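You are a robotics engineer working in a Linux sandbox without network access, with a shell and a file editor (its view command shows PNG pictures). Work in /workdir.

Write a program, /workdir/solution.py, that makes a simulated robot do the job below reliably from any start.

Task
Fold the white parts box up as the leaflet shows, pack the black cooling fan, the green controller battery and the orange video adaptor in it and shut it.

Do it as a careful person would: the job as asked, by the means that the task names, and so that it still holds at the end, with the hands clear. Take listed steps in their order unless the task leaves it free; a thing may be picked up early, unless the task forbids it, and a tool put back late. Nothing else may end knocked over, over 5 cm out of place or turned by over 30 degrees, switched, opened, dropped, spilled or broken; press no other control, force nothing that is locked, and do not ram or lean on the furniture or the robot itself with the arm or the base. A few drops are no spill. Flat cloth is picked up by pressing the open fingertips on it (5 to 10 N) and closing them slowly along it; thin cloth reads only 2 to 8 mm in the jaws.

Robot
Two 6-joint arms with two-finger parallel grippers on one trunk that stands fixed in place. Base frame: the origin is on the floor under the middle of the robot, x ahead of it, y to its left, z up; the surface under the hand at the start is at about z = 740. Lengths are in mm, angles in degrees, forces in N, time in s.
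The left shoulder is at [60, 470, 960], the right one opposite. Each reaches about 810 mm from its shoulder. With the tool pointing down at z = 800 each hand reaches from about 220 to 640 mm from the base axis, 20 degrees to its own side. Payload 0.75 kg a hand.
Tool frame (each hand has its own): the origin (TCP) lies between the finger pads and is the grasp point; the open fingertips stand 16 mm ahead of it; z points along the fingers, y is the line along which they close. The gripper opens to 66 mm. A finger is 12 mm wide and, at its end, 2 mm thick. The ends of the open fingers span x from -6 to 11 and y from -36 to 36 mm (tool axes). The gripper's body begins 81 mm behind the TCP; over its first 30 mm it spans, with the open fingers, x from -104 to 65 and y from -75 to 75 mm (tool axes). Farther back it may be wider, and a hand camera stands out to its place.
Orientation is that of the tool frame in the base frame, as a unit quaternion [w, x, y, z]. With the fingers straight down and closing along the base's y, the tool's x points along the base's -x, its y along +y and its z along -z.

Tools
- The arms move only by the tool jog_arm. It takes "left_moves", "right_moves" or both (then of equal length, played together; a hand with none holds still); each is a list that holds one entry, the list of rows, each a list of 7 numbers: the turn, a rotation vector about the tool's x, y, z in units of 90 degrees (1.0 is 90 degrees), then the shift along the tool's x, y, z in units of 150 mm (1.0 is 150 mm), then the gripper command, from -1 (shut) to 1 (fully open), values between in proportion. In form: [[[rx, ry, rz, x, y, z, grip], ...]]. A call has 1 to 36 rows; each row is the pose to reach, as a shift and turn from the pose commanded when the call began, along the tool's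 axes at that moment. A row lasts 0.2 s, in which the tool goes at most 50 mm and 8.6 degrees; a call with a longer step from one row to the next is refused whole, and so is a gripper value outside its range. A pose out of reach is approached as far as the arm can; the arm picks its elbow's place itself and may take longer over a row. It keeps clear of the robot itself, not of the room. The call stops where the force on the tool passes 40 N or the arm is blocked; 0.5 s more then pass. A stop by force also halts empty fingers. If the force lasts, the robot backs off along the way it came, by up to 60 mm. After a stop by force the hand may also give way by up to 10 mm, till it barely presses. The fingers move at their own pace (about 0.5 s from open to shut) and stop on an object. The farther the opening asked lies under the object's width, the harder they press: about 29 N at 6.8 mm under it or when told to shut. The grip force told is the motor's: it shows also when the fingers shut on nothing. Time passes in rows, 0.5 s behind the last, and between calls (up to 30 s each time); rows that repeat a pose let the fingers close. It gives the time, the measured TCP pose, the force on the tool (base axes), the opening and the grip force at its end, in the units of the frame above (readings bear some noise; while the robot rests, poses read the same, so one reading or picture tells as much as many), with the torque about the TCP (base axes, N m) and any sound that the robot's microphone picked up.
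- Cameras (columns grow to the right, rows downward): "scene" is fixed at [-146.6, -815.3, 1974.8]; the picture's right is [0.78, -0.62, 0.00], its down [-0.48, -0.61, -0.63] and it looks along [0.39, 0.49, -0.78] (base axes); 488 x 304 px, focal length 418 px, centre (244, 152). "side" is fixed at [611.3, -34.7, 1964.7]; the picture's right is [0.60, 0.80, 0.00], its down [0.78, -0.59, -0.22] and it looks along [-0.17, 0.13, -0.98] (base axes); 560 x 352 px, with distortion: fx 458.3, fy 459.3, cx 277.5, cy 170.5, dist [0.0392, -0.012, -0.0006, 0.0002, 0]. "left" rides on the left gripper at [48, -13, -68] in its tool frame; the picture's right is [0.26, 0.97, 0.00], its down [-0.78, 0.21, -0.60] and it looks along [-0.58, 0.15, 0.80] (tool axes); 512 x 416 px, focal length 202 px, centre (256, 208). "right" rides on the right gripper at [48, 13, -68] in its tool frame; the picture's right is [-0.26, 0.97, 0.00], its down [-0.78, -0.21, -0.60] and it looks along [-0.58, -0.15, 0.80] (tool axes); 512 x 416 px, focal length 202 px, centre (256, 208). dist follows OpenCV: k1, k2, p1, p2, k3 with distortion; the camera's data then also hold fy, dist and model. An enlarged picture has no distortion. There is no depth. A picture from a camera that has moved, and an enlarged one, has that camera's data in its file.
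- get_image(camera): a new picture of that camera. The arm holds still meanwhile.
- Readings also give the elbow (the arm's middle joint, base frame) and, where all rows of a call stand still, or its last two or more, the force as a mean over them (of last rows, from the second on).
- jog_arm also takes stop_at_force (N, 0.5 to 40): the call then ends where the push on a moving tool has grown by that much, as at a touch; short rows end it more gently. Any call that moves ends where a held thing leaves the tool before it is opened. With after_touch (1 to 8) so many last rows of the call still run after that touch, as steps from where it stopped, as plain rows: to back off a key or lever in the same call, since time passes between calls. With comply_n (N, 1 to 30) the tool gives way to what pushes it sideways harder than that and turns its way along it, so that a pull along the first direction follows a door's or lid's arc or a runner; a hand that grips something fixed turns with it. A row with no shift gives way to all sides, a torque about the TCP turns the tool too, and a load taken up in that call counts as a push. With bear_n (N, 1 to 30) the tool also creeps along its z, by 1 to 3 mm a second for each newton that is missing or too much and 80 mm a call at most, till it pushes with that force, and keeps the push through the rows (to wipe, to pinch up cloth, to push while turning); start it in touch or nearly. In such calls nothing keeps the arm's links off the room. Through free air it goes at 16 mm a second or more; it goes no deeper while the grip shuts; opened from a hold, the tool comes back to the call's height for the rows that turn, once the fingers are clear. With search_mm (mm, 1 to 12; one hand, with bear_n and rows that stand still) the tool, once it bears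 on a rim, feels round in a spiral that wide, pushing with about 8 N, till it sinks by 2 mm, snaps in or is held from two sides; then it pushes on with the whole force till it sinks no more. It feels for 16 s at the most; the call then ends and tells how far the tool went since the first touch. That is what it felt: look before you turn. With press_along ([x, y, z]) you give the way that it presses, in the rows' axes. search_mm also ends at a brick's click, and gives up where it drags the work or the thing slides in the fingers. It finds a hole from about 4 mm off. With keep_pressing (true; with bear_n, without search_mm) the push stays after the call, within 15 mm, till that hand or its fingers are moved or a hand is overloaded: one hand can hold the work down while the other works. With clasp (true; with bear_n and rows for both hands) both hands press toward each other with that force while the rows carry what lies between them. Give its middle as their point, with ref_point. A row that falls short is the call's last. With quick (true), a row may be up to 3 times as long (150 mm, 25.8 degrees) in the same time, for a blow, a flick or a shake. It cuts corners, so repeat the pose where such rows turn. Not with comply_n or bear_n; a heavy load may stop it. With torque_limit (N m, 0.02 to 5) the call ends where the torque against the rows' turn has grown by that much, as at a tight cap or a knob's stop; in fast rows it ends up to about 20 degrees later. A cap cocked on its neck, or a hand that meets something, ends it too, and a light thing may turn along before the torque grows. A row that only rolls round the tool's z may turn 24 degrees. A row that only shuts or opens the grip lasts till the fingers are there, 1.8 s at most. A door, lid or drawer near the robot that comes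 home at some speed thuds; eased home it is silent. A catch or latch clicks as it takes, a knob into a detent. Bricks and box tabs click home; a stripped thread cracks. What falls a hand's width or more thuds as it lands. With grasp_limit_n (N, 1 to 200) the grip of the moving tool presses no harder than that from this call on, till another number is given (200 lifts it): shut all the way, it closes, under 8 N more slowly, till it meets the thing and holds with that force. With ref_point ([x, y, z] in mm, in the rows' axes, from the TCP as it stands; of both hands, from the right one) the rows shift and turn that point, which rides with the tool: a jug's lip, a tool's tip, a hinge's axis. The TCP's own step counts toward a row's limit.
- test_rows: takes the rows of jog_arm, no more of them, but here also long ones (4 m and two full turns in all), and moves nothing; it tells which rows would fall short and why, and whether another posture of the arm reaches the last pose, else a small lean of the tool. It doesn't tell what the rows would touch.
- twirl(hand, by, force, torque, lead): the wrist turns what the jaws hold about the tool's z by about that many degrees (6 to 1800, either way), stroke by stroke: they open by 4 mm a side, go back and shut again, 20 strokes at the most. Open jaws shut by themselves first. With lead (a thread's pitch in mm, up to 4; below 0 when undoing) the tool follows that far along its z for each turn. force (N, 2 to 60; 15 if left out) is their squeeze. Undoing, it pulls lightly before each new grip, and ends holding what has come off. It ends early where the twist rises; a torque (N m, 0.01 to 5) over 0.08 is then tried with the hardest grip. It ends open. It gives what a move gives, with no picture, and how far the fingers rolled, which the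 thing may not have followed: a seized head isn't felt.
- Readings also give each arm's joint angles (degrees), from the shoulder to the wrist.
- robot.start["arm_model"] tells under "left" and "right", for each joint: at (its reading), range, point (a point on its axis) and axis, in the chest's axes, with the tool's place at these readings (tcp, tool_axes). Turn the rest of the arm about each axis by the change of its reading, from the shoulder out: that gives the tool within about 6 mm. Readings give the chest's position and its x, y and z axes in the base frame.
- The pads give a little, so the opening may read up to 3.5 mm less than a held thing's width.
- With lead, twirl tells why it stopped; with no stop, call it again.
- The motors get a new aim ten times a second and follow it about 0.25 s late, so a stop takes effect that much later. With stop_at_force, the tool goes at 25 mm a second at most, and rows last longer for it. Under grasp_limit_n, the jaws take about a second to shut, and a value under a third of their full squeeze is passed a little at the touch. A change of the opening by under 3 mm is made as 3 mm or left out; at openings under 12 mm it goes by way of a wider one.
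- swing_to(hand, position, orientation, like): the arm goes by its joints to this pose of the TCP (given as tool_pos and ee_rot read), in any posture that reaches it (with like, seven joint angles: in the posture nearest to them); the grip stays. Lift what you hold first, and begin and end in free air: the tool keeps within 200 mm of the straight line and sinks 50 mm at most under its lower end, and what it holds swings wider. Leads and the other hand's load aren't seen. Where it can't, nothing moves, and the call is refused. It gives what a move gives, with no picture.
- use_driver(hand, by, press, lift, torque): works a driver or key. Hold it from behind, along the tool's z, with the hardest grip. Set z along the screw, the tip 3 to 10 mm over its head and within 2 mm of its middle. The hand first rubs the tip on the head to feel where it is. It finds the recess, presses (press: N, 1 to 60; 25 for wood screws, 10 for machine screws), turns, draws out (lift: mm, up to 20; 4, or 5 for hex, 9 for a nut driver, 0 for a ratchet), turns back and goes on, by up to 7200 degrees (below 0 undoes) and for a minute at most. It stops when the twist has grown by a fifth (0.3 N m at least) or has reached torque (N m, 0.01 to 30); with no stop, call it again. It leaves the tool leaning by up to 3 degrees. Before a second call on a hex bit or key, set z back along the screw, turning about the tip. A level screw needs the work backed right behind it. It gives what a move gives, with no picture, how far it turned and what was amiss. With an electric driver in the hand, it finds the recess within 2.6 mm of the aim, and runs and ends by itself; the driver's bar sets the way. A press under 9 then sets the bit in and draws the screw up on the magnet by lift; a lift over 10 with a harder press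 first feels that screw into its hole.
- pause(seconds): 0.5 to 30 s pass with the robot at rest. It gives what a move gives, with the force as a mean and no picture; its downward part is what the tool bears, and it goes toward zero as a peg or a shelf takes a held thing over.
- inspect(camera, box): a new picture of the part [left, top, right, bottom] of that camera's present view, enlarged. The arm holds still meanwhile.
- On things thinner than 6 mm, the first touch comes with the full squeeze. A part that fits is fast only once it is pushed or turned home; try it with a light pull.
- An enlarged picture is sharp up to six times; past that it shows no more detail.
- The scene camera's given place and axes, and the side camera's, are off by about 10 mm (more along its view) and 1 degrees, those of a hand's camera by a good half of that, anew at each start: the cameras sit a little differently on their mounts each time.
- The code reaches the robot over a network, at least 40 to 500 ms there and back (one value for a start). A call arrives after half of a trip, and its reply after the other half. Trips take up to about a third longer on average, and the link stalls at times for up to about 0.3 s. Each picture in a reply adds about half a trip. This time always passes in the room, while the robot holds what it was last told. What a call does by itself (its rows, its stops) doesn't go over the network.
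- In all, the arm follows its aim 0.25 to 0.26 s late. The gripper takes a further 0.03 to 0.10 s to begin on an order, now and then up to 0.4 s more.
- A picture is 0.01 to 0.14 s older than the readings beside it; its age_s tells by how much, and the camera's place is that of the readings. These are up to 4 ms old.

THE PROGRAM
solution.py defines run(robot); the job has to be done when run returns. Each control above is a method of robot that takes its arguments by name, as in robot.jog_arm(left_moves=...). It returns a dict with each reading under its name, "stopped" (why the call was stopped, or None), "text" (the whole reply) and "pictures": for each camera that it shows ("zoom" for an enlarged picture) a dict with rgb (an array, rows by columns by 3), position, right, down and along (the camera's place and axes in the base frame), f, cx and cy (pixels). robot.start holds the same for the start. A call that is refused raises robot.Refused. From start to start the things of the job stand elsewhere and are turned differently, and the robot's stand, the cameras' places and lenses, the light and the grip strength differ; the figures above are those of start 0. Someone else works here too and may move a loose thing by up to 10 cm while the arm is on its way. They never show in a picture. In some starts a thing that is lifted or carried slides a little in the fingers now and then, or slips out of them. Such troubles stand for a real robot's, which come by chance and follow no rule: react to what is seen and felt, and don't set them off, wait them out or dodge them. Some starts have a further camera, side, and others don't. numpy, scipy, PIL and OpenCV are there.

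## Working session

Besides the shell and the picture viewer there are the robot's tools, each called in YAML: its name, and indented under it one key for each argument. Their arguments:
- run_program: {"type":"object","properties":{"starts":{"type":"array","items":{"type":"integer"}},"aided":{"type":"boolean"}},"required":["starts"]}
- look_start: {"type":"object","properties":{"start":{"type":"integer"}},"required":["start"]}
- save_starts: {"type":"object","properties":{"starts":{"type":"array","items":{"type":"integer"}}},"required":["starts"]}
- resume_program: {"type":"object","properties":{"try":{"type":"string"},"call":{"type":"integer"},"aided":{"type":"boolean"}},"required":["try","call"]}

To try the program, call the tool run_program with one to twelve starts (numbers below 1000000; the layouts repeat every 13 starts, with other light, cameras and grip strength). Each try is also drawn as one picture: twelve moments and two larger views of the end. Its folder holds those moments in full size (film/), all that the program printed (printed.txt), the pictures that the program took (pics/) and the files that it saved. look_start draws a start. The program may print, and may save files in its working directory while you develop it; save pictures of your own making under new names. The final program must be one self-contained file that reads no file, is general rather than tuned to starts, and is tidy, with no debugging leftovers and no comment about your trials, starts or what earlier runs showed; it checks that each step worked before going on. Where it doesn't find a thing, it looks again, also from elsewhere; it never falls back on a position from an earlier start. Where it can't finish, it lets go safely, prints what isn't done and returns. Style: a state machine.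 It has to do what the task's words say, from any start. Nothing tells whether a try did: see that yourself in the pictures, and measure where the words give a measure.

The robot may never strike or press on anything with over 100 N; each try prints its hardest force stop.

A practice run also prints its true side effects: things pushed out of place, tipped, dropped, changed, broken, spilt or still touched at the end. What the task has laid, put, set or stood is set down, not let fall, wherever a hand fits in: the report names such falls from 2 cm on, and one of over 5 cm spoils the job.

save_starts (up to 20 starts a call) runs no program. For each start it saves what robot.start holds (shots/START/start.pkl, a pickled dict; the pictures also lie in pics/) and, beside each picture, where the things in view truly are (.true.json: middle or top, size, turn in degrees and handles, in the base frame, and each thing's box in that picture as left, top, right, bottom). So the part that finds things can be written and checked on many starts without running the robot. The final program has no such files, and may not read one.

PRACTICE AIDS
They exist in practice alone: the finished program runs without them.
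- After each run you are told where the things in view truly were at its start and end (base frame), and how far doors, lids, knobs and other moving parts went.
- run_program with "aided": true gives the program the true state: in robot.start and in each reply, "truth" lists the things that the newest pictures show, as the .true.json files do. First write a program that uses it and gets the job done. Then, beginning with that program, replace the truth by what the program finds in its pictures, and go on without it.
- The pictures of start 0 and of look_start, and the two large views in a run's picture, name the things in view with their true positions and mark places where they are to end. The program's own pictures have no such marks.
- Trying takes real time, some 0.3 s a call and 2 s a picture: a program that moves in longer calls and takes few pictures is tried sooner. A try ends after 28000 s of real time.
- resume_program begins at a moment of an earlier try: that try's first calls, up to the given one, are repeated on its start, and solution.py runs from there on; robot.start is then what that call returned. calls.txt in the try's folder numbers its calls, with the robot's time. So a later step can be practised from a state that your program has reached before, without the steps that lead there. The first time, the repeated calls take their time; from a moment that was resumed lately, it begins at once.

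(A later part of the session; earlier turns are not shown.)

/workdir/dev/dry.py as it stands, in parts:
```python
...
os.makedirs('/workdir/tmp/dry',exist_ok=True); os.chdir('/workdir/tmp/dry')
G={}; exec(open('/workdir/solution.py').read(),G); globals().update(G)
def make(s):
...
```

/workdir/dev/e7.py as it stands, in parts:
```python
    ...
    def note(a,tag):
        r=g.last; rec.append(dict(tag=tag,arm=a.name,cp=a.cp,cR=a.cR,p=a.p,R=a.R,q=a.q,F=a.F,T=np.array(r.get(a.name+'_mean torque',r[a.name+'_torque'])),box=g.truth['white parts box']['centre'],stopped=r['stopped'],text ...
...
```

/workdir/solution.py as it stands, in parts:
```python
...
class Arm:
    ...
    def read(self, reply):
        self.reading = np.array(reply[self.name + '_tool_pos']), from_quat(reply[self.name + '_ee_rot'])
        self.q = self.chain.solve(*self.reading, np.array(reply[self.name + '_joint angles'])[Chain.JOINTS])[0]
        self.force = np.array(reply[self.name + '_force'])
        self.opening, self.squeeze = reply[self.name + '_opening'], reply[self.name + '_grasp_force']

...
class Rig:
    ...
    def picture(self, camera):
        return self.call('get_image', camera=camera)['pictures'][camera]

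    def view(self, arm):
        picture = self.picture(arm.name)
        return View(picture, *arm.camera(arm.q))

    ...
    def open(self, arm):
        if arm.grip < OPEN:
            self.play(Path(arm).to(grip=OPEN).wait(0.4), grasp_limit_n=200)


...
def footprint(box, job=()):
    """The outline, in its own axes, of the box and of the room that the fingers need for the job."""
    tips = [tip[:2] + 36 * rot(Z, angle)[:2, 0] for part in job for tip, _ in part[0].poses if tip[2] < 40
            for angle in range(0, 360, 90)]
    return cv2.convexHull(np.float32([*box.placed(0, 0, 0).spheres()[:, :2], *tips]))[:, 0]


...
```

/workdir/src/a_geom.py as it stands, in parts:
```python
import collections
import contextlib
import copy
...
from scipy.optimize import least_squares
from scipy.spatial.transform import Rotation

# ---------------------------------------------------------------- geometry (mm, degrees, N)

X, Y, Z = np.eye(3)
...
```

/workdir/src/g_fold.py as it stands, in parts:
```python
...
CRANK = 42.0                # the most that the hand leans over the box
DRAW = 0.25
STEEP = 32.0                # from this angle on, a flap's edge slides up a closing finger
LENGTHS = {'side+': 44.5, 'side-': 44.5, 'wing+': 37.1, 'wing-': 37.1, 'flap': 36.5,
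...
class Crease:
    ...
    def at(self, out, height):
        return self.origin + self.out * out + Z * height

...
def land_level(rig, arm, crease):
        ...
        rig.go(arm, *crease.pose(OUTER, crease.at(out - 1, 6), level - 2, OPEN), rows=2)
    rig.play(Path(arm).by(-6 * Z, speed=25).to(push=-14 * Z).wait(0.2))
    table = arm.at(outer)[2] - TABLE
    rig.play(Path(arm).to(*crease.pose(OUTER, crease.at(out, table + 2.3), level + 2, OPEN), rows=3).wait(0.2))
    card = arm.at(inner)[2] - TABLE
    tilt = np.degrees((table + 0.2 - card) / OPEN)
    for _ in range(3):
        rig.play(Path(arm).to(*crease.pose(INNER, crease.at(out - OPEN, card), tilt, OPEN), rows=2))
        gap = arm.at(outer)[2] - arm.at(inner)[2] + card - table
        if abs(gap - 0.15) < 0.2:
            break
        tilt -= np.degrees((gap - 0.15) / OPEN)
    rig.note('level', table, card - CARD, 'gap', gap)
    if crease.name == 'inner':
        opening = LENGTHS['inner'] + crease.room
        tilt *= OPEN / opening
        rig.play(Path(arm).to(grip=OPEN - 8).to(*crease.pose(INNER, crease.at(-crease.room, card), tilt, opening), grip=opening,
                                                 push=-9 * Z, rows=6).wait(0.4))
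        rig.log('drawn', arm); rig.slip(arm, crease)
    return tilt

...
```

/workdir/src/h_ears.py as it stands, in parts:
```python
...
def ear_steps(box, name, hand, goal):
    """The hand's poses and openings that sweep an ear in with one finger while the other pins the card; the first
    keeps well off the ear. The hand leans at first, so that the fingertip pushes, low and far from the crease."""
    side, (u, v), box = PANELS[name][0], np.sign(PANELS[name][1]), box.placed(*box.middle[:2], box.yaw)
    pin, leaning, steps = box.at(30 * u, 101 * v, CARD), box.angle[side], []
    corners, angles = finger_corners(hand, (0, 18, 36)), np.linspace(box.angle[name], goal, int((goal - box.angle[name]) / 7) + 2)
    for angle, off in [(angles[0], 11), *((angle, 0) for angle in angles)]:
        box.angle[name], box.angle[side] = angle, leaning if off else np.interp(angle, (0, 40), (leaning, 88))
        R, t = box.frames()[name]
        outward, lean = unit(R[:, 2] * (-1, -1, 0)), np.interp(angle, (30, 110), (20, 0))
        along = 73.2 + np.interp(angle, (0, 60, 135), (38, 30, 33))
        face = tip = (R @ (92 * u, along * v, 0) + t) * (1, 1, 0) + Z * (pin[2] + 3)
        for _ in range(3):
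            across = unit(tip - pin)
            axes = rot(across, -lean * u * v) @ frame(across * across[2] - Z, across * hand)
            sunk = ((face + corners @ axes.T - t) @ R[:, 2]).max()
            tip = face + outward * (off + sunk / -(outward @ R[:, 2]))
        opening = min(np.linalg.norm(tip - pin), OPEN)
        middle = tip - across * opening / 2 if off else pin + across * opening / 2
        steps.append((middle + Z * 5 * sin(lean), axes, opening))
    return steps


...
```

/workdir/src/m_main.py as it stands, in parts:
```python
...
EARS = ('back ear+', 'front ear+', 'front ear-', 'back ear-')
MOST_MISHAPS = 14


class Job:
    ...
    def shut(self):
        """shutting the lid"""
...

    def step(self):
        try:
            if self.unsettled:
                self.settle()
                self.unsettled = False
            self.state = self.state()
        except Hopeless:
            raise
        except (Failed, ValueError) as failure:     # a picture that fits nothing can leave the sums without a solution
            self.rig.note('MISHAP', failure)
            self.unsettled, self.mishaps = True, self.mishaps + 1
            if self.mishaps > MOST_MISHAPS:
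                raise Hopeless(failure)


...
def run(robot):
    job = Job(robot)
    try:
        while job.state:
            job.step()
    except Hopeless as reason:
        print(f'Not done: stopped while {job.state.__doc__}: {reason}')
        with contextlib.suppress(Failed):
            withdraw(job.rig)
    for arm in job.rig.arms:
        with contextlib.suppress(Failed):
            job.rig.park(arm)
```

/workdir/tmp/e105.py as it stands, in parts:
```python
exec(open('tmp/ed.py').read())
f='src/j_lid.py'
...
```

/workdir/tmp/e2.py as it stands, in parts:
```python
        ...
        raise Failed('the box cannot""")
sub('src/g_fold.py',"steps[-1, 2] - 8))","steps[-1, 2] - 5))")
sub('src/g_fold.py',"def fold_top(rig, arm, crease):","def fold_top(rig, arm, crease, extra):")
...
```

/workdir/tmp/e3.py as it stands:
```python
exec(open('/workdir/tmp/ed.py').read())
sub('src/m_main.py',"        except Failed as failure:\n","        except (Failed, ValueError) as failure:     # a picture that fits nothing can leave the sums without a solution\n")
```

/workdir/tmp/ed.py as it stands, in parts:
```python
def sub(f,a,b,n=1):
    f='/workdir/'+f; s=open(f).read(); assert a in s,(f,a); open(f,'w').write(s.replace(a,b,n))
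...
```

```bash
cd /workdir && cat src/i_front.py src/k_pack.py
```

```text
# ---------------------------------------------------------------- rolling the inner wall in

def on_inner(angles, along):
    """The point (outward, height) on the inner wall so far from its crease, for these angles of the front wall, its
    top and the inner wall."""
    headings = np.cumsum(angles)
    ways = np.c_[cos(headings), sin(headings)]
    return (0, CARD / 2) + vec(LENGTHS['front'], LENGTHS['top'], along) @ ways + ways[2, ::-1] * (1, -1) * CARD / 2


def front_crease(box):
    """The front wall is rolled near its far end, which leaves the near end to the other hand."""
    return Crease(box, 'front', -1, 48)


def roll_steps(box):
    """The steps that roll the inner wall in. The outer finger pushes the front wall upright and holds it; the inner
    one takes the inner wall down behind the ears."""
    crease, steps = front_crease(box), []
    front, *rest = (box.angle[name] for name in ('front', 'top', 'inner'))

    def add(point, tilt, opening, inward=0.0, down=0.0):
        steps.append((*crease.pose(OUTER, crease.at(*point), tilt, opening), opening, -inward * crease.out - down * Z))

    def wall(angle):
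        return vec(cos(angle), sin(angle)) * 38 + vec(sin(angle), 1 - cos(angle)) * CARD / 2

    for off in ((18, 45), (18, 0)):
        add(wall(front) + off, -CRANK, OPEN)
    for share in np.linspace(0, 1, 4):
        add(wall(front + (93 - front) * share), -CRANK, OPEN, 7 * share, 2 * share)
    add(wall(93), -CRANK, 42, 7, 2)
    for share in np.linspace(0, 1, 11):
        angles = vec(90, *(rest + (vec(76, 104) - rest) * share))
        point, heading = on_inner(angles, 28), angles.sum()
        off = CARD / 2 + np.interp(heading, (175, 190, 205, 220), (0, 2, 2, 0))
        across = point - (off, 24)
        tilt = np.clip(np.degrees(np.arctan2(across[1], -across[0])), -2, CRANK)
        opening = -across[0] / cos(tilt)
        add((off, point[1] - opening * sin(tilt)), -tilt, opening - 1, np.interp(heading, (165, 185, 205, 230), (6, 0, 0, 5)), 7)
    return steps


def bear(rig, arm, force):
    """Presses down till the motors read about that force."""
    rig.go(arm, push=-force * Z)
    for _ in range(3):
        if abs(force - arm.force[2]) < 3:
            break
        arm.trim = arm.trim - arm.give(arm.goal_q)[:, 2] * np.clip(0.7 * (force - arm.force[2]), -8, 8)
        rig.go(arm)


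def pinning_ways(arm, spot, leans, side):
    """The ways to hold the card down there with the shut fingers."""
    return [Way(arm, None, [(vec(*spot, CARD + 4 * sin(abs(lean)) + lift), leaning(Box(0, 0, 0), lean, hand)) for lift in (0, 70)], side)
            for lean in leans for hand in (1, -1)]


def bear_on(rig, arm, tip, force):
    """Comes down on that place with the shut fingers, and presses."""
    rig.play(Path(arm).to(tip + Z * 8, grip=0, speed=80).to(tip, speed=25))
    bear(rig, arm, force)
    rig.log('held', arm)


def hold_down(rig, way, force):
    tip, axes = way.poses[0]
    rig.reach(way.arm, rig.box.at(*tip) + Z * 70, rig.box.axes @ axes)
    bear_on(rig, way.arm, rig.box.at(*tip), force)


def let_up(rig, arm, height=70):
    arm.trim = np.zeros(6)
    rig.play(Path(arm).to(push=np.zeros(3)).by(Z * height))


def go_through(rig, arm, steps, **options):
    path = Path(arm)
    for tip, axes, opening, push in steps:
        path.to(tip, axes, grip=opening, push=push, rows=2 + int(abs(opening - path.grip) / 4))
    rig.play(path, **options)


def follow(rig, arm, steps, **options):
    """Comes down by the first two steps, and goes through the others."""
    (above, axes, opening, _), (beside, *_), *steps = steps
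    rig.reach(arm, above, axes)
    rig.play(Path(arm).to(grip=opening).to(beside, speed=80))
    go_through(rig, arm, steps, **options)


def open_and_lift(rig, arm, crease):
    """Lets go of the rolled wall so that it can spring open freely if it has not caught."""
    wall = arm.at(crease.finger(OUTER, arm.opening))
    path = Path(arm).to(grip=arm.opening, push=np.zeros(3))
    path.to(*crease.pose(OUTER, wall + crease.out * 2, -8, OPEN), grip=OPEN, rows=8).wait(0.4)
    rig.play(path.by(Z * 22 + crease.out * 6).by(Z * 55 + crease.out * 14), grasp_limit_n=200)


def squaring_ways(rig, name):
    """The ways to pinch a side upright."""
    box, u = rig.box.placed(0, 0, 0), PANELS[name][1][0]
    return [Way(arm, None, [(vec(u, v, 26 + lift), axes) for lift in (0, 50)])
            for lean, v, arm, hand in itertools.product((0, 20, -20, 30, -30), (0, 30), rig.arms, (1, -1))
            for axes in [leaning(box, lean, hand)] if clear_of_box(box, arm, box.at(u, v, 26), axes)]


def square_side(rig, name, way):
    """Sets a side upright again that has been pushed outward, so that its ear is no prop to the inner wall."""
    arm, (tip, axes) = way.arm, way.poses[0]
    rig.park(rig.other(arm))
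    hover(rig, arm, rig.box.at(*tip) + Z * 50, rig.box.axes @ axes)
    upright, outward = rig.box.at(*tip), rig.box.axes[:, 0] * np.sign(tip[0]) * 26 * cos(rig.box.angle[name])
    path = Path(arm).to(grip=44).to(upright + outward, speed=80).to(upright, grip=0, rows=3).wait(0.6)
    rig.play(path.to(grip=44).wait(0.4).by(Z * 50), grasp_limit_n=200)
    rig.log('squared', arm)
    rig.box.fold(name, max(82, rig.box.angle[name]))


def holding_way(rig, lean):
    """The left hand's poses to hold the lid down, leaning away from the other hand."""
    toward = rot(Z, 112) @ X
    axes = frame(-toward * sin(lean) - Z * cos(lean), toward)
    return Way(rig.left, None, [(vec(40, 170, CARD + 2 * sin(lean) + lift), axes) for lift in (0, 70)], Y)


def roll_job(rig):
    """The right hand rolls the wall while the left one holds the lid down."""
    steps = roll_steps(rig.box.placed(0, 0, 0))
    rolling = Way(rig.right, None, in_box_axes([steps[i] for i in (0, 1, 5, 10, 14, -1)]), -Y)
    return [[rolling], [holding_way(rig, lean) for lean in (35, 25)], *(squaring_ways(rig, name) for name in SIDES)]


def roll(rig, arm, steps):
    """Takes the inner wall down behind the ears and pinches it there; tells whether it went without jamming."""
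    follow(rig, arm, steps[:-7], grasp_limit_n=200)
    for step in steps[-7:]:
        go_through(rig, arm, [step])
        if (arm.at() - arm.goal())[2] > 6:
            rig.log('jammed', arm)
            return False
    rig.log('pinched', arm)
    return arm.opening < 20


def rock(rig, arm, crease):
    """Pinches the rolled wall hard and rocks it inward and back, farther each time, till its tabs click home."""
    tip, axes = arm.goal(), arm.goal_axes
    for most in (8, 10, 12, 12):
        for lean in (0, most / 2, most, 0) * (rig.clicks < 2):
            turn = rot(np.cross(crease.out, Z), lean)
            rig.go(arm, crease.origin + turn @ (tip - crease.origin), turn @ axes, grip=0, push=-12 * Z - lean / 2 * crease.out, rows=3)
            rig.log(f'rocked {lean}', arm)


def roll_wall(rig):
    """Rolls the inner wall in over the ears and works it down till its tabs click into the floor."""
    (left, right), (_, holding, *squaring) = rig.arms, stage(rig, roll_job(rig))
    rig.log('--- roll')
    if rig.box.folded('inner') < 150:
        rig.clicks = 0
        for name, way in zip(SIDES, squaring):
            square_side(rig, name, way)
    rig.park(right)
    hold_down(rig, holding, 14)
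    hover(rig, right, *roll_steps(rig.box)[0][:2])
    rig.doubts = {'front': (36, 88), 'inner': (76, 140), 'side+': (64, 92), 'side-': (64, 92)}
    if roll(rig, right, roll_steps(rig.box)):
        rock(rig, right, front_crease(rig.box))
    open_and_lift(rig, right, front_crease(rig.box))
    let_up(rig, left)
    rig.park(left)
    if rig.clicks >= 2:
        rig.box, rig.doubts = rig.box.rolled(), {}
    survey(rig, right)


# ---------------------------------------------------------------- moving the things

# A hold on a thing: the arm, the yaw that the hand takes it to have, how far the hand leans back along that yaw, and
# which way round the hand is.
Grip = collections.namedtuple('Grip', 'arm yaw lean hand')
MOST_LEAN = 20      # with more, the hand in the box would touch the front wall


def holding(middle, grip):
    """The pose of a hand that holds a thing across its width."""
    along = rot(Z, grip.yaw) @ X
    axes = frame(along * sin(grip.lean) - Z * cos(grip.lean), np.cross(Z, along) * grip.hand)
    return middle + Z * (3 + 4 * sin(grip.lean)) + along * (4 - 10 * (grip.lean > 30)) * sin(grip.lean), axes


def obstacles(rig, item):
    """The other things, and what stands up of the box, as spheres."""
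    box = rig.box.spheres()
    return np.vstack([box[box[:, 2] > TABLE + 8]] + [other.spheres() for other in rig.items.values() if other.name != item.name])


def gripping(rig, item, middle, grip, opening):
    """The posture in which the hand holds the thing there, if it has room to come and go; else None."""
    arm, (tip, axes) = grip.arm, holding(middle, grip)
    if np.linalg.norm(tip - 216 * axes[:, 2] - arm.true.points[1]) > FULL_STRETCH:
        return None
    postures, things = [arm.posture(tip + Z * lift, axes) for lift in (0, 35, 75)], obstacles(rig, item)
    for q in postures:
        if q is None or arm.true.margin(q) < 4 or q[4] < 12:
            return None
        if gap(arm.spheres(q, opening)[:-16], things) < -2 or rig.room_gap(arm, *arm.true.pose(q)) < 6:
            return None
    return postures[0]


def grips(rig, item, arms, skews=(0,)):
    """The holds that can be had on the thing where it lies, with their postures, the plainest first."""
    for skew, lean, arm, turn, hand in itertools.product(skews, range(0, 41, 10), arms, range(0, 360, item.symmetry), (1, -1)):
        grip = Grip(arm, item.yaw + turn + skew, lean, hand)
        q = gripping(rig, item, item.middle, grip, OPEN if skew else item.width + 18)
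        if q is not None:
            yield grip, q


def approach(rig, name, choose):
    """Brings a hand over the thing and looks at it from there, till it lies where the hand expects it.
    choose: gives the grip for the thing, and where to take it; or None."""
    for _ in range(5):
        item = rig.items[name]
        choice = choose(item)
        if choice is None:
            return None
        arm, (tip, axes) = choice[0].arm, holding(item.middle, choice[0])
        rig.park(rig.other(arm))
        rig.open(arm)
        rig.reach(arm, tip + Z * 75, axes)
        if name not in note_items(rig, rig.view(arm)):
            find_thing(rig, name)
            rig.park(rig.other(arm))
            rig.reach(arm, tip + Z * 75, axes)
        now = rig.items[name]
        turned = wrap(now.yaw - item.yaw, item.symmetry)
        if np.linalg.norm(now.middle - item.middle) < 8 and abs(turned) < 8:
            return choice[0]._replace(yaw=choice[0].yaw + turned), *choice[1:]
    raise Failed(f'the {name} does not stay where it is')


def carrying_height(rig, item, arm, poses):
    """The least height at which the hand takes the thing from one pose to the other, clear of all else."""
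    things = obstacles(rig, item)
    for lift in (26, 58, 110, 180):
        start, end = (arm.posture(tip + Z * lift, axes) for tip, axes in poses)
        if start is not None and end is not None:
            load = np.c_[(item.spheres()[:, :3] - poses[0][0]) @ poses[0][1] + TIP, item.spheres()[:, 3]]
            for q in np.linspace(start, end, 25):
                p, R = arm.true.pose(q)
                carried = np.c_[p + load[:, :3] @ R.T, load[:, 3]]
                if gap(carried, things) < 1 or carried[:, 2].min() < TABLE + 25 or rig.clearance(arm, q, things, item.width) < 0:
                    break
            else:
                return lift
    raise Unreachable(f'there is no clear way for the {item.name}')


def carry(rig, name, grip, middle, yaw):
    """Takes the thing up, and sets it down there with the hand at that yaw."""
    item, arm = rig.items[name], grip.arm
    (tip, axes), (goal, goal_axes) = poses = holding(item.middle, grip), holding(middle, grip._replace(yaw=yaw))
    lift, skew = carrying_height(rig, item, arm, poses), abs(wrap(grip.yaw - item.yaw, item.symmetry))
    opening = OPEN if skew > 5 else item.width + 18
    rig.log(f'--- carry {name} {arm.name} lean {grip.lean} skew {skew:.0f} lift {lift} to {middle[:2]}')
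    rig.play(Path(arm).to(tip + Z * 30, axes, grip=opening).to(tip, speed=50).wait(0.2))
    rig.play(Path(arm).to(grip=0).wait(0.6).by(Z * 12, speed=50), grasp_limit_n=20)
    rig.log('taken', arm)
    held = -6 < arm.opening - item.width < 3 + skew / 2
    if held:
        rig.play(Path(arm).to(tip + Z * lift).swing(arm.posture(goal + Z * lift, goal_axes)))
        rig.log('carried', arm)
        if arm.opening > item.width - 10:
            rig.play(Path(arm).to(goal + Z * 6, speed=70).to(goal - Z, speed=25).wait(0.2))
            rig.log('down', arm)
            rig.items[name] = Item(name, *middle[:2], yaw + item.yaw - grip.yaw, middle[2] - TABLE)
    else:
        rig.go(arm, tip, speed=50)
    path = Path(arm).to(grip=max(arm.opening, item.width) + 10).wait(0.6)
    rig.play(path.by(Z * np.clip(TABLE + 80 - arm.goal()[2], 0, 80), speed=90).to(grip=OPEN).wait(0.4), grasp_limit_n=200)
    if name not in note_items(rig, rig.view(arm)):
        find_thing(rig, name)


def free_spots(rig, item, arm):
    """Spots on the table, clear of the box and of all that shows there, the best for laying a thing aside first."""
    wanted = vec(330, -250 if arm is rig.right else -110, TABLE)
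    spots = np.array([wanted + (x, y, 0) for x in range(-45, 151, 15) for y in range(-75, 166, 15)])
    disc = np.array([(x, y, 0) for x in range(-42, 43, 3) for y in range(-42, 43, 3) if np.hypot(x, y) < 43])
    postures = viewpoints(rig, arm, wanted + (40, 30, 0), 280, 380, 20)
    postures.sort(key=lambda q: apart(q, arm.q) / 1000 - np.mean(arm.foreseen(q).sample(arm.open_view.usable, arm.foreseen(q).project(spots), 0)))
    for view in visit(rig, arm, postures, 1):
        busy = np.float32((np.linalg.norm(view.slope, axis=2) > 0.5) | (view.usable == 0))
        costs = 4000 * (1 - view.sample(1 - busy, view.project(spots[:, None] + disc), 0).mean(1))
        costs += np.linalg.norm(spots - wanted, axis=1) + 3 * np.maximum(spots[:, 1] - wanted[1] - 35, 0)
        others = [other.middle for other in rig.items.values() if other.name != item.name]
        return [spot for spot in spots[np.argsort(costs)] if all(np.linalg.norm(spot - other) > 88 for other in others)
                and distance_to(Item(item.name, *spot[:2], 0), footprint(rig.box), rig.box.place) > 55]
    return []


def clear_away(rig, name):
    """Lays a thing aside, where the right hand reaches it well and it is not in the box's way."""
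    spots = {}

    def choose(item):
        for skews, arm in itertools.product(((0, 15, -15), (28, -28, 40, -40)), (rig.right, rig.left)):
            for grip, q in itertools.islice(grips(rig, item, [arm], skews), 4):
                if arm not in spots:
                    rig.park(rig.other(arm))
                    spots[arm] = free_spots(rig, item, arm)
                turns = wrap(90 - item.yaw, item.symmetry), 0, 30, -30, 60, -60, 90, -90
                for spot, turn in itertools.product(spots[arm][:120], turns):
                    there = gripping(rig, item, spot, grip._replace(yaw=grip.yaw + turn), item.width + 10)
                    if there is not None and np.abs(there - q).max() < 130:
                        return grip, spot, grip.yaw + turn
        return None

    choice = approach(rig, name, choose)
    if choice is None:
        raise Failed(f'no hand can lay the {name} aside')
    carry(rig, name, *choice)


def pack_job(rig):
    """The right hand sets each thing into its place."""
    def way(slot, grip):
        tip, axes = holding(vec(*slot, CARD), grip)
        return Way(rig.right, None, [(tip + Z * lift, axes) for lift in (0, 75)], -Y)

    return [[way(slot, Grip(rig.right, 90, lean, hand)) for lean in range(0, MOST_LEAN + 1, 10) for hand in (1, -1)]
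            for *_, slot in THINGS.values()]


def in_its_place(item, box):
    return np.linalg.norm(box.local(item.middle)[:2] - item.slot) < 12 and abs(wrap(item.yaw - box.yaw - 90, item.symmetry)) < 20


def pack(rig, name):
    """Sets a thing into its place in the box, or lays it where it can be taken for that."""
    def choose(item):
        middle, yaw, choices = rig.box.at(*item.slot, CARD), rig.box.yaw + 90, []
        for grip, q in grips(rig, item, [rig.right]):
            there = gripping(rig, item, middle, grip._replace(yaw=yaw), item.width + 10)
            if there is not None and grip.lean <= MOST_LEAN:
                choices.append((grip.lean + np.abs(there - q).max() / 10, grip))
        return (min(choices, key=lambda choice: choice[0])[1], middle, yaw) if choices else None

    choice = approach(rig, name, choose)
    if choice is None:
        clear_away(rig, name)
    else:
        carry(rig, name, *choice)
```

```bash
cd /workdir && cat src/c_vision.py
```

```text
# ---------------------------------------------------------------- vision

class View:
    """A picture, with the place and the axes (right, down, along) of its camera."""

    def __init__(self, picture, place=None, axes=None):
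        self.rgb, self.focal = picture['rgb'], picture['f']
        self.centre = vec(picture['cx'], picture['cy']) - 0.5
        told = np.column_stack([picture['right'], picture['down'], picture['along']])
        self.place = np.array(picture['position'], float) if place is None else place
        self.axes = orthonormal(told) if axes is None else axes
        grey = cv2.GaussianBlur(self.rgb.astype(np.float32).mean(2), (0, 0), 0.7)
        self.grey = grey / np.percentile(grey, 88)
        dark = cv2.morphologyEx(np.uint8(self.grey < 0.38), cv2.MORPH_OPEN, np.ones((7, 7), np.uint8))
        patches = cv2.connectedComponents(dark)[1]
        bulky = np.isin(patches, patches[cv2.erode(dark, np.ones((19, 19), np.uint8), borderValue=0) > 0])
        self.usable = cv2.erode(np.uint8(~bulky), np.ones((7, 7), np.uint8), borderValue=0)
        self.slope = np.dstack([cv2.Sobel(self.grey, cv2.CV_32F, *d, scale=1 / 8) for d in ((1, 0), (0, 1))])
        self.slope *= self.usable[..., None] / (np.linalg.norm(self.slope, axis=2, keepdims=True) + 0.03)

    def project(self, points):
        seen = (points - self.place) @ self.axes
        return seen[..., :2] / np.maximum(seen[..., 2:], 1.0) * self.focal + self.centre

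    def ray_to(self, pixels, height):
        """Where the rays through these pixels reach that height."""
        rays = np.concatenate([(pixels - self.centre) / self.focal, np.ones_like(pixels[..., :1])], -1) @ self.axes.T
        return self.place + rays * (height - self.place[2]) / np.minimum(rays[..., 2:], -1e-3)

    def sample(self, image, pixels, order=1):
        return map_coordinates(image, [pixels[..., 1], pixels[..., 0]], order=order)

    def normals(self, points, tangents, darker):
        """The edges' pixels, and their normals in the picture, toward the darker side."""
        pixels = self.project(points)
        normals = unit(self.project(points + tangents * 0.3) - pixels + 1e-9)[:, ::-1] * (1, -1)
        side = ((self.project(points + darker * 0.3) - pixels) * normals).sum(1)
        return pixels, normals * np.where(side < 0, -1, 1)[:, None]

    def steps(self, pixels, normals, certain, reach, masked=True, least=0.02):
        """How far along its normal the picture's edge lies from each pixel (nan if there is none)."""
        offsets = np.arange(-reach - 0.75, reach + 0.76, 0.25)
        line = pixels[:, None] + normals[:, None] * offsets[:, None]
        grey = self.sample(self.grey, line)
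        drop = grey[:, :-4] - grey[:, 4:]
        drop = np.where(certain[:, None], drop, np.abs(drop))
        if masked:
            drop *= self.sample(self.usable, line[:, 2:-2], 0)
        before, here, after = drop[:, :-2], drop[:, 1:-1], drop[:, 2:]
        peaks = (here >= before) & (here > after) & (here > least)
        score = peaks * np.minimum(here, 4 * least) * np.exp(-(offsets[3:-3] / reach) ** 2)
        best = score.argmax(1)
        return np.where(score.max(1) > 0, offsets[3:-3][best], np.nan)

    def leverage(self, points, normals):
        """By how many pixels along its normal each point moves for a millimetre in the room."""
        seen = (points - self.place) @ self.axes
        depth = np.maximum(seen[:, 2:], 1.0)
        return np.c_[normals, -(normals * seen[:, :2] / depth).sum(1)] * self.focal / depth @ self.axes.T

    def move(self, shift, turn):
        self.place, self.axes = self.place + shift, from_rotvec(turn) @ self.axes


def twist_columns(points, leverage, pivot):
    """Pixels moved for a shift (mm) and for a turn about the pivot (degrees)."""
    return np.c_[leverage, np.radians(np.cross(points - pivot, leverage))]


def robust_step(J, offsets, reach, prior, moved):
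    """One Gauss-Newton step that ignores stray edges and keeps the total near zero by the prior's information."""
    found = ~np.isnan(offsets)
    J, offsets, step = J[found], offsets[found], np.zeros(len(moved))
    noise = max(0.7, reach / 3)
    for _ in range(4):
        weight = 1 / (noise ** 2 + (offsets - J @ step) ** 2) ** 2 * noise ** 2
        information = J.T @ (J * weight[:, None])
        step = np.linalg.solve(information + prior, J.T @ (weight * offsets) - prior @ moved)
    return step, information


class EdgeMap:
    """The edges of a view, blurred to about that many millimetres, for scoring guesses. Edges at the known points
    count for nothing, and a guess loses the toll wherever it expects an edge."""

    def __init__(self, view, box, blur, known=(), toll=0.0):
        self.view, free = view, view.usable.copy()
        scale = view.focal / np.linalg.norm(box.middle - view.place)
        for pixel in np.clip(view.project(np.reshape(known, (-1, 3))), -99, 9999).round().astype(int).tolist():
            cv2.circle(free, pixel, 3, 0, -1)
        x, y = np.moveaxis(view.slope, 2, 0)
        layers = np.dstack([x, y, x * x - y * y, 2 * x * y, np.full_like(x, -toll)]) * free[..., None]
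        self.layers = np.pad(cv2.GaussianBlur(layers, (0, 0), max(0.8, 0.6 * blur * scale)), ((1, 1), (1, 1), (0, 0)))

    def score(self, box, names, shifts=np.zeros((1, 3)), every=1):
        """How well these panels of the box fit the picture, for each of the shifts."""
        view = self.view
        points, tangents, darker, certain, _ = (column[::every] for column in box.edges(view.place, names))
        (x, y), pixels = view.normals(points, tangents, darker)[1].T, view.project(points + shifts[:, None])
        length = np.minimum(np.linalg.norm(view.project(points + tangents) - view.project(points), axis=1), 1)
        pattern = [-x * certain, -y * certain, (x * x - y * y) * ~certain, 2 * x * y * ~certain, np.ones_like(x)]
        column, row = np.moveaxis(np.clip(pixels + 1.5, 0, vec(*self.layers.shape[1::-1]) - 1).astype(int), 2, 0)
        return np.einsum('spk,kp->s', self.layers[row, column], pattern * length)


def search_box(view, box, shift, turn, step, count=1, names=PANELS):
    """The best places for the box within that shift and turn of where it is thought to be."""
    edges, steps, turns = EdgeMap(view, box, step), np.arange(-(shift // step), shift // step + 1) * step, step / 3
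    shifts, found = np.stack(np.meshgrid(steps, steps, [0.0]), -1).reshape(-1, 3), []
    for yaw in box.yaw + np.arange(-(turn // turns), turn // turns + 1) * turns:
        score = edges.score(box.placed(*box.middle[:2], yaw), names, shifts, 1 + int(step // 4))
        found.append((score.max(), *(box.middle + shifts[score.argmax()])[:2], yaw))
    return [box.placed(*place) for _, *place in sorted(found, reverse=True)[:count]]


def search_angle(view, box, name, doubts):
    """Sets a crease to the angle within its limits which fits the picture best. The front wall carries the inner one,
    so these two are sought together; so are the inner wall's two creases."""
    (R, t), (points, _, cut) = box.frames()[name], SAMPLES[name]
    others = box.edges(view.place, [other for other in PANELS if other not in CARRIED[name]])[0]
    edges = EdgeMap(view, box, 1.5, np.r_[others, points[~cut] @ R.T + t], 0.15)
    choices = {name: np.arange(doubts[name][0], doubts[name][1] + 1, 2.0)}
    if name == 'front' and 'inner' in doubts:
        choices = {'front': choices['front'][::2], 'inner': np.arange(doubts['inner'][0], doubts['inner'][1] + 1, 4.0)}
    elif name == 'inner' and doubts['inner'][1] > 80 and box.angle['front'] < 10:
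        choices = {'top': (5.0, 22.0, 39.0, 56.0, 73.0), 'inner': choices['inner'][::2]}

    def score(angles):
        for crease, angle in zip(choices, angles):
            box.fold(crease, angle)
        return edges.score(box, CARRIED[name])[0]

    score(max(itertools.product(*choices.values()), key=score))


def loose_panels(doubts):
    return [name for name in CREASES if any(name in CARRIED['top' if other == 'inner' else other] for other in doubts)]


def facing(view, box, points, owners, doubts):
    """For the points on panels that are in doubt, how squarely these face the camera; 1 for the others. Seen edge on,
    a panel looks much like its crease."""
    squareness, frames = np.ones(len(points)), box.frames()
    for name in loose_panels(doubts):
        squareness[owners == name] = np.abs(unit(view.place - points[owners == name]) @ frames[name][0][:, 2])
    return squareness


def box_prior(box, doubts, shift):
    """The information held beforehand on the box's shift, its turn and its creases."""
    loose = [*doubts, *['top'] * ('inner' in doubts)]
    creases = [8.0 if name in loose else 3.0 if max(map(box.angle.get, ancestry(name))) > 8 else 1.0 for name in CREASES]
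    return np.diag(1 / np.r_[shift, shift, 0.8, 0.2, 0.2, shift / 3, creases] ** 2)


def box_columns(box, points, leverage, owners):
    """Pixels moved for a shift of the box, for a turn, and for folding at each crease."""
    return np.c_[twist_columns(points, leverage, box.middle), (box.turning(points, owners) * leverage).sum(2).T]


class Fit:
    """A box, moved and folded till it fits the picture, and how well it does."""

    def __init__(self, view, box, doubts):
        view, prior = copy.copy(view), box_prior(box, doubts, 4.0)
        moved = np.zeros(len(prior))
        for reach in (5, 4, 3, 2, 2):
            points, leverage, offsets, owners = measure_edges(view, box, reach)
            step = robust_step(box_columns(box, points, leverage, owners), offsets, reach, prior, moved)[0]
            moved += step
            box.middle[:2], box.yaw = box.middle[:2] + step[:2], box.yaw + step[5]
            for name, change in zip(CREASES, step[6:]):
                box.angle[name] += change
            tilt = -vec(*step[3:5], 0)
            view.move(np.cross(np.radians(tilt), view.place - box.middle) - Z * step[2], tilt)
        telling = facing(view, box, points, owners, doubts) > 0.2
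        self.box, self.fitting, self.owners = box, np.abs(offsets[telling]) < 1.0, owners[telling]
        self.count = self.fitting.sum()
        self.share, self.score = self.count / max(telling.sum(), 1), 3 * self.count - telling.sum()

    def shows(self, name):
        """Whether the picture bears out the angle of that crease."""
        fitting = self.fitting[np.isin(self.owners, CARRIED[name])]
        return fitting.sum() >= max(20, 0.62 * len(fitting))


def best_fit(fits):
    return max(fits, key=lambda fit: fit.score)


def fit_box(view, box, doubts, shift, turn):
    """The box as the view shows it, within that shift and turn of where it is thought to be. doubts: the range of
    angles for each crease that has been worked on."""
    steady, fits = [name for name in PANELS if name not in loose_panels(doubts)], []
    for names in [PANELS] + [steady] * bool(doubts):
        for guess in search_box(view, box, shift, turn, 4 if shift < 50 else 8, 2 if shift < 50 else 4, names):
            guess = search_box(view, guess, min(shift, 5), min(turn, 1.5), 1.5, 1, names)[0]
            if doubts and names is PANELS:
                fits.append(Fit(view, guess.placed(*guess.place), doubts))
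            for name in [*doubts, *(name for name in doubts if len(doubts) > 1 and name != 'front')]:
                search_angle(view, guess, name, doubts)
            fits.append(Fit(view, guess, doubts))
    return best_fit(fits)


def recognise_box(view, box, doubts):
    """Fits the box to the view: farther off if it does not fit nearby, and with other angles where a panel does not."""
    fit = fit_box(view, box, doubts, 28, 9)
    if fit.share < 0.75 or fit.count < 150:
        fit = best_fit([fit, fit_box(view, box, doubts, 130, 33)])
    if fit.share < 0.5:
        fit = best_fit([fit, fit_box(view, box, doubts, 130, 180)])
    for name in CREASES * 2:
        worked = name != 'top' and box.folded(name) > 8 and not fit.shows(name)
        if (worked or name in doubts) and not fit.box.covered(name) and fit.share > 0.35:
            trial = fit.box.placed(*fit.box.place)
            limits = (-6, max(100, box.folded(name) + 25))
            search_angle(view, trial, name, {name: limits})
            if abs(trial.folded(name) - fit.box.folded(name)) > 3:
                trial = Fit(view, trial, [name, *doubts])
                if trial.shows(name) and trial.score > fit.score + 20 and (name in doubts or trial.share > fit.share + 0.04):
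                    fit = trial
    if doubts.get('front', (0, 0))[1] > 85:
        fit = best_fit([fit, fit_box(view, fit.box.rolled(), {}, 28, 9)])
    return fit


def vagueness(view, box, doubts):
    """How uncertain the box's place and the doubtful creases would stay after a picture from there."""
    points, tangents, darker, certain, owners = box.edges(view.place)
    pixels, normals = view.normals(points, tangents, darker)
    weight = view.sample(view.usable, pixels, 0) * np.where(certain, 0.3, 0.12)
    weight *= np.minimum(2.5 * facing(view, box, points, owners, doubts), 1)
    J = box_columns(box, points, view.leverage(points, normals), owners) * weight[:, None]
    spread = np.sqrt(np.diag(np.linalg.inv(J.T @ J + box_prior(box, doubts, 15.0))))
    return spread[[0, 1, 5, 5]].sum() + sum(spread[6 + CREASES.index(name)] for name in doubts) / 2


def measure_edges(view, box, reach):
    """The box's edges in the picture: points, leverage, distance to the true edge, and panels."""
    points, tangents, darker, certain, names = box.edges(view.place)
    pixels, normals = view.normals(points, tangents, darker)
    use = view.sample(view.usable, pixels, 0) > 0
    offsets = view.steps(pixels[use], normals[use], certain[use], reach)
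    return points[use], view.leverage(points[use], normals[use]), offsets, names[use]


def fit_camera(view, box, reaches):
    """Moves the view's camera till the box fits its picture. Gives the number of edge points that fit,
    their share, and the information that they hold."""
    prior, moved = np.diag(1 / vec(40, 40, 40, 8, 8, 8) ** 2), np.zeros(6)
    for reach in reaches:
        points, leverage, offsets, _ = measure_edges(view, box, reach)
        step, information = robust_step(-twist_columns(points, leverage, view.place), offsets, reach, prior, moved)
        view.move(step[:3], step[3:])
        moved += step
    fitting = np.sum(np.abs(offsets) < 0.8)
    return fitting, fitting / max(len(offsets), 1), information


def finger_outline(opening):
    """The outline of the fingertips as the hand's camera sees it, in the tool's axes."""
    rows = []
    for side in (-1, 1):
        inside = vec(0, side * (opening / 2 + 2), 6)
        for start, way, lengths in (((7.0, 0.3, 16), (0.213, 0.414, -1), np.arange(2, 30, 1.5)),
                                    ((-3.2, 0, 16), (-0.324, 0.081, -1), np.arange(2, 30, 1.5)),
                                    ((-3.2, 0, 16), (1, 0, 0), np.linspace(1.5, 8.7, 6))):
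            for length in lengths:
                point = (np.add(start, np.multiply(way, length)) + Y * opening / 2) * (1, side, 1)
                rows.append([*point, *np.multiply(way, (1, side, 1)), *(inside - point)])
    return np.hsplit(np.array(rows), 3)


def fit_mount(shots, place, axes):
    """Where a hand's camera sits on the tool, from pictures of the fingers, and the share of their outline that
    fits. shots: (picture, opening)."""
    prior, fits = np.diag(1 / vec(9, 6, 9, 0.4, 0.4, 0.4) ** 2), []
    for depth in (0, -12, 12):
        views = [(View(picture, place + depth * axes[:, 2], axes), finger_outline(w)) for picture, w in shots]
        moved = np.r_[depth * axes[:, 2], 0, 0, 0]
        for reach in (16, 16, 12, 8, 5, 3, 2, 2):
            rows, offsets = [], []
            for view, (points, tangents, darker) in views:
                pixels, normals = view.normals(points, tangents, darker)
                offsets.append(view.steps(pixels, normals, np.ones(len(points), bool), reach, False, 0.1))
                rows.append(-twist_columns(points, view.leverage(points, normals), view.place))
            step = robust_step(np.vstack(rows), np.concatenate(offsets), reach, prior, moved)[0]
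            moved += step
            for view, _ in views:
                view.move(step[:3], step[3:])
        fits.append((view.place, view.axes, np.mean(np.abs(np.concatenate(offsets)) < 0.8)))
    return max(fits, key=lambda fit: fit[2])



def colour_masks(view, name):
    """Where the picture has the thing's colour, by a strict measure and by looser ones."""
    colours = cv2.GaussianBlur(view.rgb.astype(np.float32), (0, 0), 0.6) + 4
    red, green, blue = np.moveaxis(colours / np.median(colours[view.usable > 0], axis=0), 2, 0)
    if name == 'battery':
        return [(green > level * red) & (green > 1.04 * blue) for level in (1.5, 1.28, 1.15)]
    if name == 'adaptor':
        return [(red > level * blue) & (red > 1.3 * green) for level in (2.2, 1.7)]
    return [np.maximum(np.maximum(red, green), blue) < level for level in (0.4, 0.5, 0.6, 0.7)]


def fit_item(view, name, outline, floor):
    """The thing whose shape comes nearest to that outline in the picture, and by how many pixels it misses. Blur
    makes the outline a little wider or narrower all round."""
    def misfit(place):
        beyond = (view.project(Item(name, *place, floor).corners()) @ ways).max(0) - (outline @ ways).max(0) - 0.5
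        return beyond - 0.7 * beyond.mean()

    ways = np.c_[cos(np.arange(0, 360, 10)), sin(np.arange(0, 360, 10))].T
    (x, y), _, yaw = cv2.minAreaRect(np.float32(view.ray_to(outline, TABLE + floor + HEIGHT / 2)[:, :2]))
    fit = min((least_squares(misfit, (x, y, yaw + turn), method='lm', max_nfev=40) for turn in (0, 90)), key=lambda fit: fit.cost)
    return Item(name, *fit.x, floor), np.sqrt(np.mean(fit.fun ** 2))


def find_item(view, name, box):
    """The thing where the picture shows it whole, or None."""
    (length, width, *_), fits = THINGS[name], []
    for mask in colour_masks(view, name):
        mask = cv2.morphologyEx(np.uint8(mask), cv2.MORPH_CLOSE, np.ones((3, 3), np.uint8))
        for contour in cv2.findContours(mask, cv2.RETR_EXTERNAL, cv2.CHAIN_APPROX_NONE)[0]:
            outline = contour[:, 0].astype(float)
            footprint = view.ray_to(outline, TABLE + HEIGHT / 2)
            short, long = sorted(cv2.minAreaRect(np.float32(footprint[:, :2]))[1])
            solid = cv2.contourArea(contour) > max(150, 0.8 * cv2.contourArea(cv2.convexHull(contour)))
            if solid and 0.85 * width < short and 0.85 * length < long < length + 36:
                floor = CARD * Item(name, *footprint.mean(0)[:2], 0).inside(box)
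                item, miss = fit_item(view, name, outline, floor)
                hub, ring = (view.sample(view.grey, view.project(item.middle + Z * HEIGHT + radius * np.r_[[X, Y, -X, -Y]]))
                             for radius in (6, 17))
                if name != 'fan' or np.median(hub) > 1.6 * np.median(ring):
                    fits.append((miss / (0.5 + 1.2 * view.focal / np.linalg.norm(item.middle - view.place)), item))
    miss, item = min(fits, key=lambda fit: fit[0], default=(1, None))
    return item if miss < 1 else None
```

```bash
cd /workdir && grep -l CRASH runs/10[1-4]_*/log.txt; cat > tmp/e106.py <<'EOF'
exec(open('tmp/ed.py').read())
sub('src/a_geom.py','import collections\n','''"""Folds the white parts box up, packs the fan, the battery and the adaptor in it, and shuts it.

The hands' cameras first look at the flat blank from many sides, which tells where the soft arms truly are. After that,
each step slides the box to where the arms can work on it, does one thing, and measures the box's creases anew from a
picture. The state machine that orders the steps is the class Job at the end.
"""
import collections
''')
sub('src/i_front.py','"""The front wall is rolled near its far end, which leaves the near end to the other hand."""','"""The front wall\'s crease, at the middle of one of the inner wall\'s tabs."""')
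s=open('src/g_fold.py').read()
s=s.replace("        gap = arm.at(outer)[2]","        uneven = arm.at(outer)[2]").replace("abs(gap - 0.15)","abs(uneven - 0.15)").replace("np.degrees((gap - 0.15)","np.degrees((uneven - 0.15)").replace("'gap', gap)","'gap', uneven)")
s=s.replace("DRAW = 0.25\n","DRAW = 0.25                 # the most that a pinning finger draws inward, for each newton that it presses down\n")
open('src/g_fold.py','w').write(s)
s=open('src/h_ears.py').read()
s=s.replace("pin, leaning, steps =","pin, resting, steps =").replace("angle, leaning if off else np.interp(angle, (0, 40), (leaning, 88))","angle, resting if off else np.interp(angle, (0, 40), (resting, 88))")
open('src/h_ears.py','w').write(s)
s=open('src/c_vision.py').read()
s=s.replace("\n\n\n\ndef colour_masks","\n\n\ndef colour_masks").replace("footprint = view.ray_to","ground = view.ray_to").replace("np.float32(footprint[:, :2])","np.float32(ground[:, :2])").replace("*footprint.mean(0)","*ground.mean(0)")
open('src/c_vision.py','w').write(s)
f='src/m_main.py'
sub(f,'''        except (Failed, ValueError) as failure:     # a picture that fits nothing can leave the sums without a solution
            self.rig.note('MISHAP', failure)
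''','''        except (Failed, *NO_SOLUTION) as failure:
            self.rig.note('MISHAP', failure)
            print(f'Looking again after a mishap in {self.state.__doc__}: {failure}')
''')
sub(f,'MOST_MISHAPS = 14\n','MOST_MISHAPS = 14\nNO_SOLUTION = ValueError, LookupError, ArithmeticError      # what a picture that fits nothing can lead to in the sums\n')
sub(f,'''    def step(self):
''','''    def undone(self):
        """What is still to be done, in words."""
        states = [self.calibrate, self.find_things, self.gather, self.fold_sides, self.tuck_ears, self.crease_inner,
                  self.fold_front, self.roll_in, self.fold_lid_flaps, self.raise_back, self.pack, self.shut]
        return ', '.join(state.__doc__ for state in states[states.index(self.state):])

    def step(self):
''')
sub(f,'''            job.step()
    except Hopeless as reason:
        print(f'Not done: stopped while {job.state.__doc__}: {reason}')
''','''            job.step()
        print('Done: the box is folded up, packed and shut.')
    except Hopeless as reason:
        print(f'Gave up: {reason}. Not done: {job.undone()}.')
''')
EOF
python3 tmp/e106.py; cat > dev/clean.py <<'EOF'
import glob,re,ast,sys
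text=''.join(open(f).read() for f in sorted(glob.glob('/workdir/src/[a-m]_*.py')))
lines=[l for l in text.split('\n') if not re.match(r'\s*(rig|self|self\.rig)\.(note|log|slip)\(',l)]
text='\n'.join(lines)
text=re.sub(r'\n{4,}','\n\n\n',text)
text=re.sub(r'(?<=[^\n])\n\n(# -----)',r'\n\n\n\1',text).replace('import Rotation\n\n\n#','import Rotation\n\n#')
assert not re.search(r'\.(note|log|slip)\(',text)
tree=ast.parse(text)
open('/workdir/solution.py','w').write(text)
used={n.id for n in ast.walk(tree) if isinstance(n,ast.Name) and isinstance(n.ctx,ast.Load)}|{n.attr for n in ast.walk(tree) if isinstance(n,ast.Attribute) and isinstance(n.ctx,ast.Load)}
for n in ast.walk(tree):
    if isinstance(n,(ast.FunctionDef,ast.ClassDef)) and n.name not in used and not n.name.startswith('__'): print('unused def',n.name)
    if isinstance(n,ast.Attribute) and isinstance(n.ctx,ast.Store) and n.attr not in used: print('unused attr',n.attr,n.lineno)
    if isinstance(n,ast.FunctionDef):
        st={m.id for m in ast.walk(n) if isinstance(m,ast.Name) and isinstance(m.ctx,ast.Store)}|{a.arg for a in n.args.args}
        ld={m.id for m in ast.walk(n) if isinstance(m,ast.Name) and isinstance(m.ctx,ast.Load)}
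        if st-ld-{'_','self'}: print('unused in',n.name,st-ld-{'_','self'})
for n in tree.body:
    if isinstance(n,ast.Assign):
        for m in ast.walk(n.targets[0]):
            if isinstance(m,ast.Name) and m.id not in used: print('unused const',m.id)
import builtins
known=set(dir(builtins))|{n.id for n in ast.walk(tree) if isinstance(n,ast.Name) and isinstance(n.ctx,ast.Store)}|{n.name for n in ast.walk(tree) if isinstance(n,(ast.FunctionDef,ast.ClassDef,ast.ExceptHandler))}|{n.arg for n in ast.walk(tree) if isinstance(n,ast.arg)}|{a.asname or a.name for n in ast.walk(tree) if isinstance(n,(ast.Import,ast.ImportFrom)) for a in n.names}
print('undefined',{n.id for n in ast.walk(tree) if isinstance(n,ast.Name)}-known)
print(len(lines),'lines')
if len(sys.argv)>1:
    for i,l in enumerate(text.split('\n')):
        if len(l)>int(sys.argv[1]): print(i+1,len(l),l)
EOF
python3 dev/clean.py 120
```

```text
unused def run
undefined set()
2518 lines
323 122             near = points + np.where(cut[:, None], face, R[:, 2] * corner - normals * bend * max(corner, -0.4)) * CARD / 2
526 121     creases = [8.0 if name in loose else 3.0 if max(map(box.angle.get, ancestry(name))) > 8 else 1.0 for name in CREASES]
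595 125                 if trial.shows(name) and trial.score > fit.score + 20 and (name in doubts or trial.share > fit.share + 0.04):
690 130     fit = min((least_squares(misfit, (x, y, yaw + turn), method='lm', max_nfev=40) for turn in (0, 90)), key=lambda fit: fit.cost)
707 124                 hub, ring = (view.sample(view.grey, view.project(item.middle + Z * HEIGHT + radius * np.r_[[X, Y, -X, -Y]]))
870 126         steps = [max(np.linalg.norm(p1 - p0) / 40, np.linalg.norm(rotvec(R0.T @ R1)) / 7.8, np.abs(goal - self.q).max() / 560)
1083 125         postures = viewpoints(rig, arm, np.mean([box.middle, *spots, *spots], 0), 200 + 25 * attempt, 330 + 25 * attempt, 40)
1093 121                 rig.doubts = {name: limits for name, limits in rig.doubts.items() if attempt < 2 and not fit.shows(name)}
1178 121     spread = np.linalg.inv(turn.T @ information @ turn + 1e-6 * np.eye(6)) + np.diag(vec(.3, .3, .3, .08, .08, .08) ** 2)
1307 121     limits = np.maximum((-STAND_FRONT - 10, max(rig.far_limit - 5, 650), 190, TABLE_END - 80), extent(rig.box.place) + 2)
1357 127     return [Way(arm, how, in_box_axes([(tip, axes), (tip + Z * 50, axes)]), None, STRETCH if how is None else FULL_STRETCH - 6)
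1377 128         rig.play(Path(arm).to(grip=38).to(rig.box.at(*tip), speed=80).to(grip=0, rows=2).wait(0.4).by(Z * 2), grasp_limit_n=200)
1422 134     goals = np.where(fits, 1000 - 450 * roomy - 200 * shrunk(roomy, (0, 1)) - 250 * shrunk(fits) - 100 * shrunk(shrunk(fits)), np.inf)
1427 135     moves = {(axis, sign): np.any([works for hold, works in grasps if hold.how is None or sign * (rig.box.axes @ hold.how)[axis] > 0.7]
1430 128     passing = {item: near | (distance_to(item, sliding, LATTICE) > min(50, distance_to(item, sliding, here))) for item in loose}
1438 121                 costs = spread_costs(np.where(at, goals, np.inf), {step: able & through for step, able in moves.items()})
1614 128         rig.play(Path(arm).to(grip=OPEN - 8).to(*crease.pose(INNER, crease.at(-crease.room, card), tilt, opening), grip=opening,
1733 123         scoop(rig, arm, crease, *((180, 11, 1) if crease.angle < 9 else (80 if name == 'inner' else max(goal, 108), 8, 4)))
1758 130     corners, angles = finger_corners(hand, (0, 18, 36)), np.linspace(box.angle[name], goal, int((goal - box.angle[name]) / 7) + 2)
1780 136                            ((steps[0], 80), (steps[0], 0), (steps[1], 0), (steps[len(steps) // 2], 0), (steps[-1], 0), (steps[-1], 60)))
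1846 129         add((off, point[1] - opening * sin(tilt)), -tilt, opening - 1, np.interp(heading, (165, 185, 205, 230), (6, 0, 0, 5)), 7)
1862 137     return [Way(arm, None, [(vec(*spot, CARD + 4 * sin(abs(lean)) + lift), leaning(Box(0, 0, 0), lean, hand)) for lift in (0, 70)], side)
1955 136             rig.go(arm, crease.origin + turn @ (tip - crease.origin), turn @ axes, grip=0, push=-12 * Z - lean / 2 * crease.out, rows=3)
2075 123     return [(box.at(0, -82, 30), low), (box.at(0, -105, 58), high), (box.at(0, -71, 58), high), (box.at(0, -71, 48), high)]
2113 123     """Pushes the lid over while the right hand keeps the box from sliding, tucks the flap in, and presses the lid down."""
2156 129     return np.vstack([box[box[:, 2] > TABLE + 8]] + [other.spheres() for other in rig.items.values() if other.name != item.name])
2175 127     for skew, lean, arm, turn, hand in itertools.product(skews, range(0, 41, 10), arms, range(0, 360, item.symmetry), (1, -1)):
2215 129                 if gap(carried, things) < 1 or carried[:, 2].min() < TABLE + 25 or rig.clearance(arm, q, things, item.width) < 0:
2239 122     rig.play(path.by(Z * np.clip(TABLE + 80 - arm.goal()[2], 0, 80), speed=90).to(grip=OPEN).wait(0.4), grasp_limit_n=200)
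2250 146     postures.sort(key=lambda q: apart(q, arm.q) / 1000 - np.mean(arm.foreseen(q).sample(arm.open_view.usable, arm.foreseen(q).project(spots), 0)))
2295 129     return np.linalg.norm(box.local(item.middle)[:2] - item.slot) < 12 and abs(wrap(item.yaw - box.yaw - 90, item.symmetry)) < 20
2349 123         names = [name for name in names if rig.box.folded(name) < FOLDS[name][0] - FOLDS[name][1] * self.whole_folds[name]]
```

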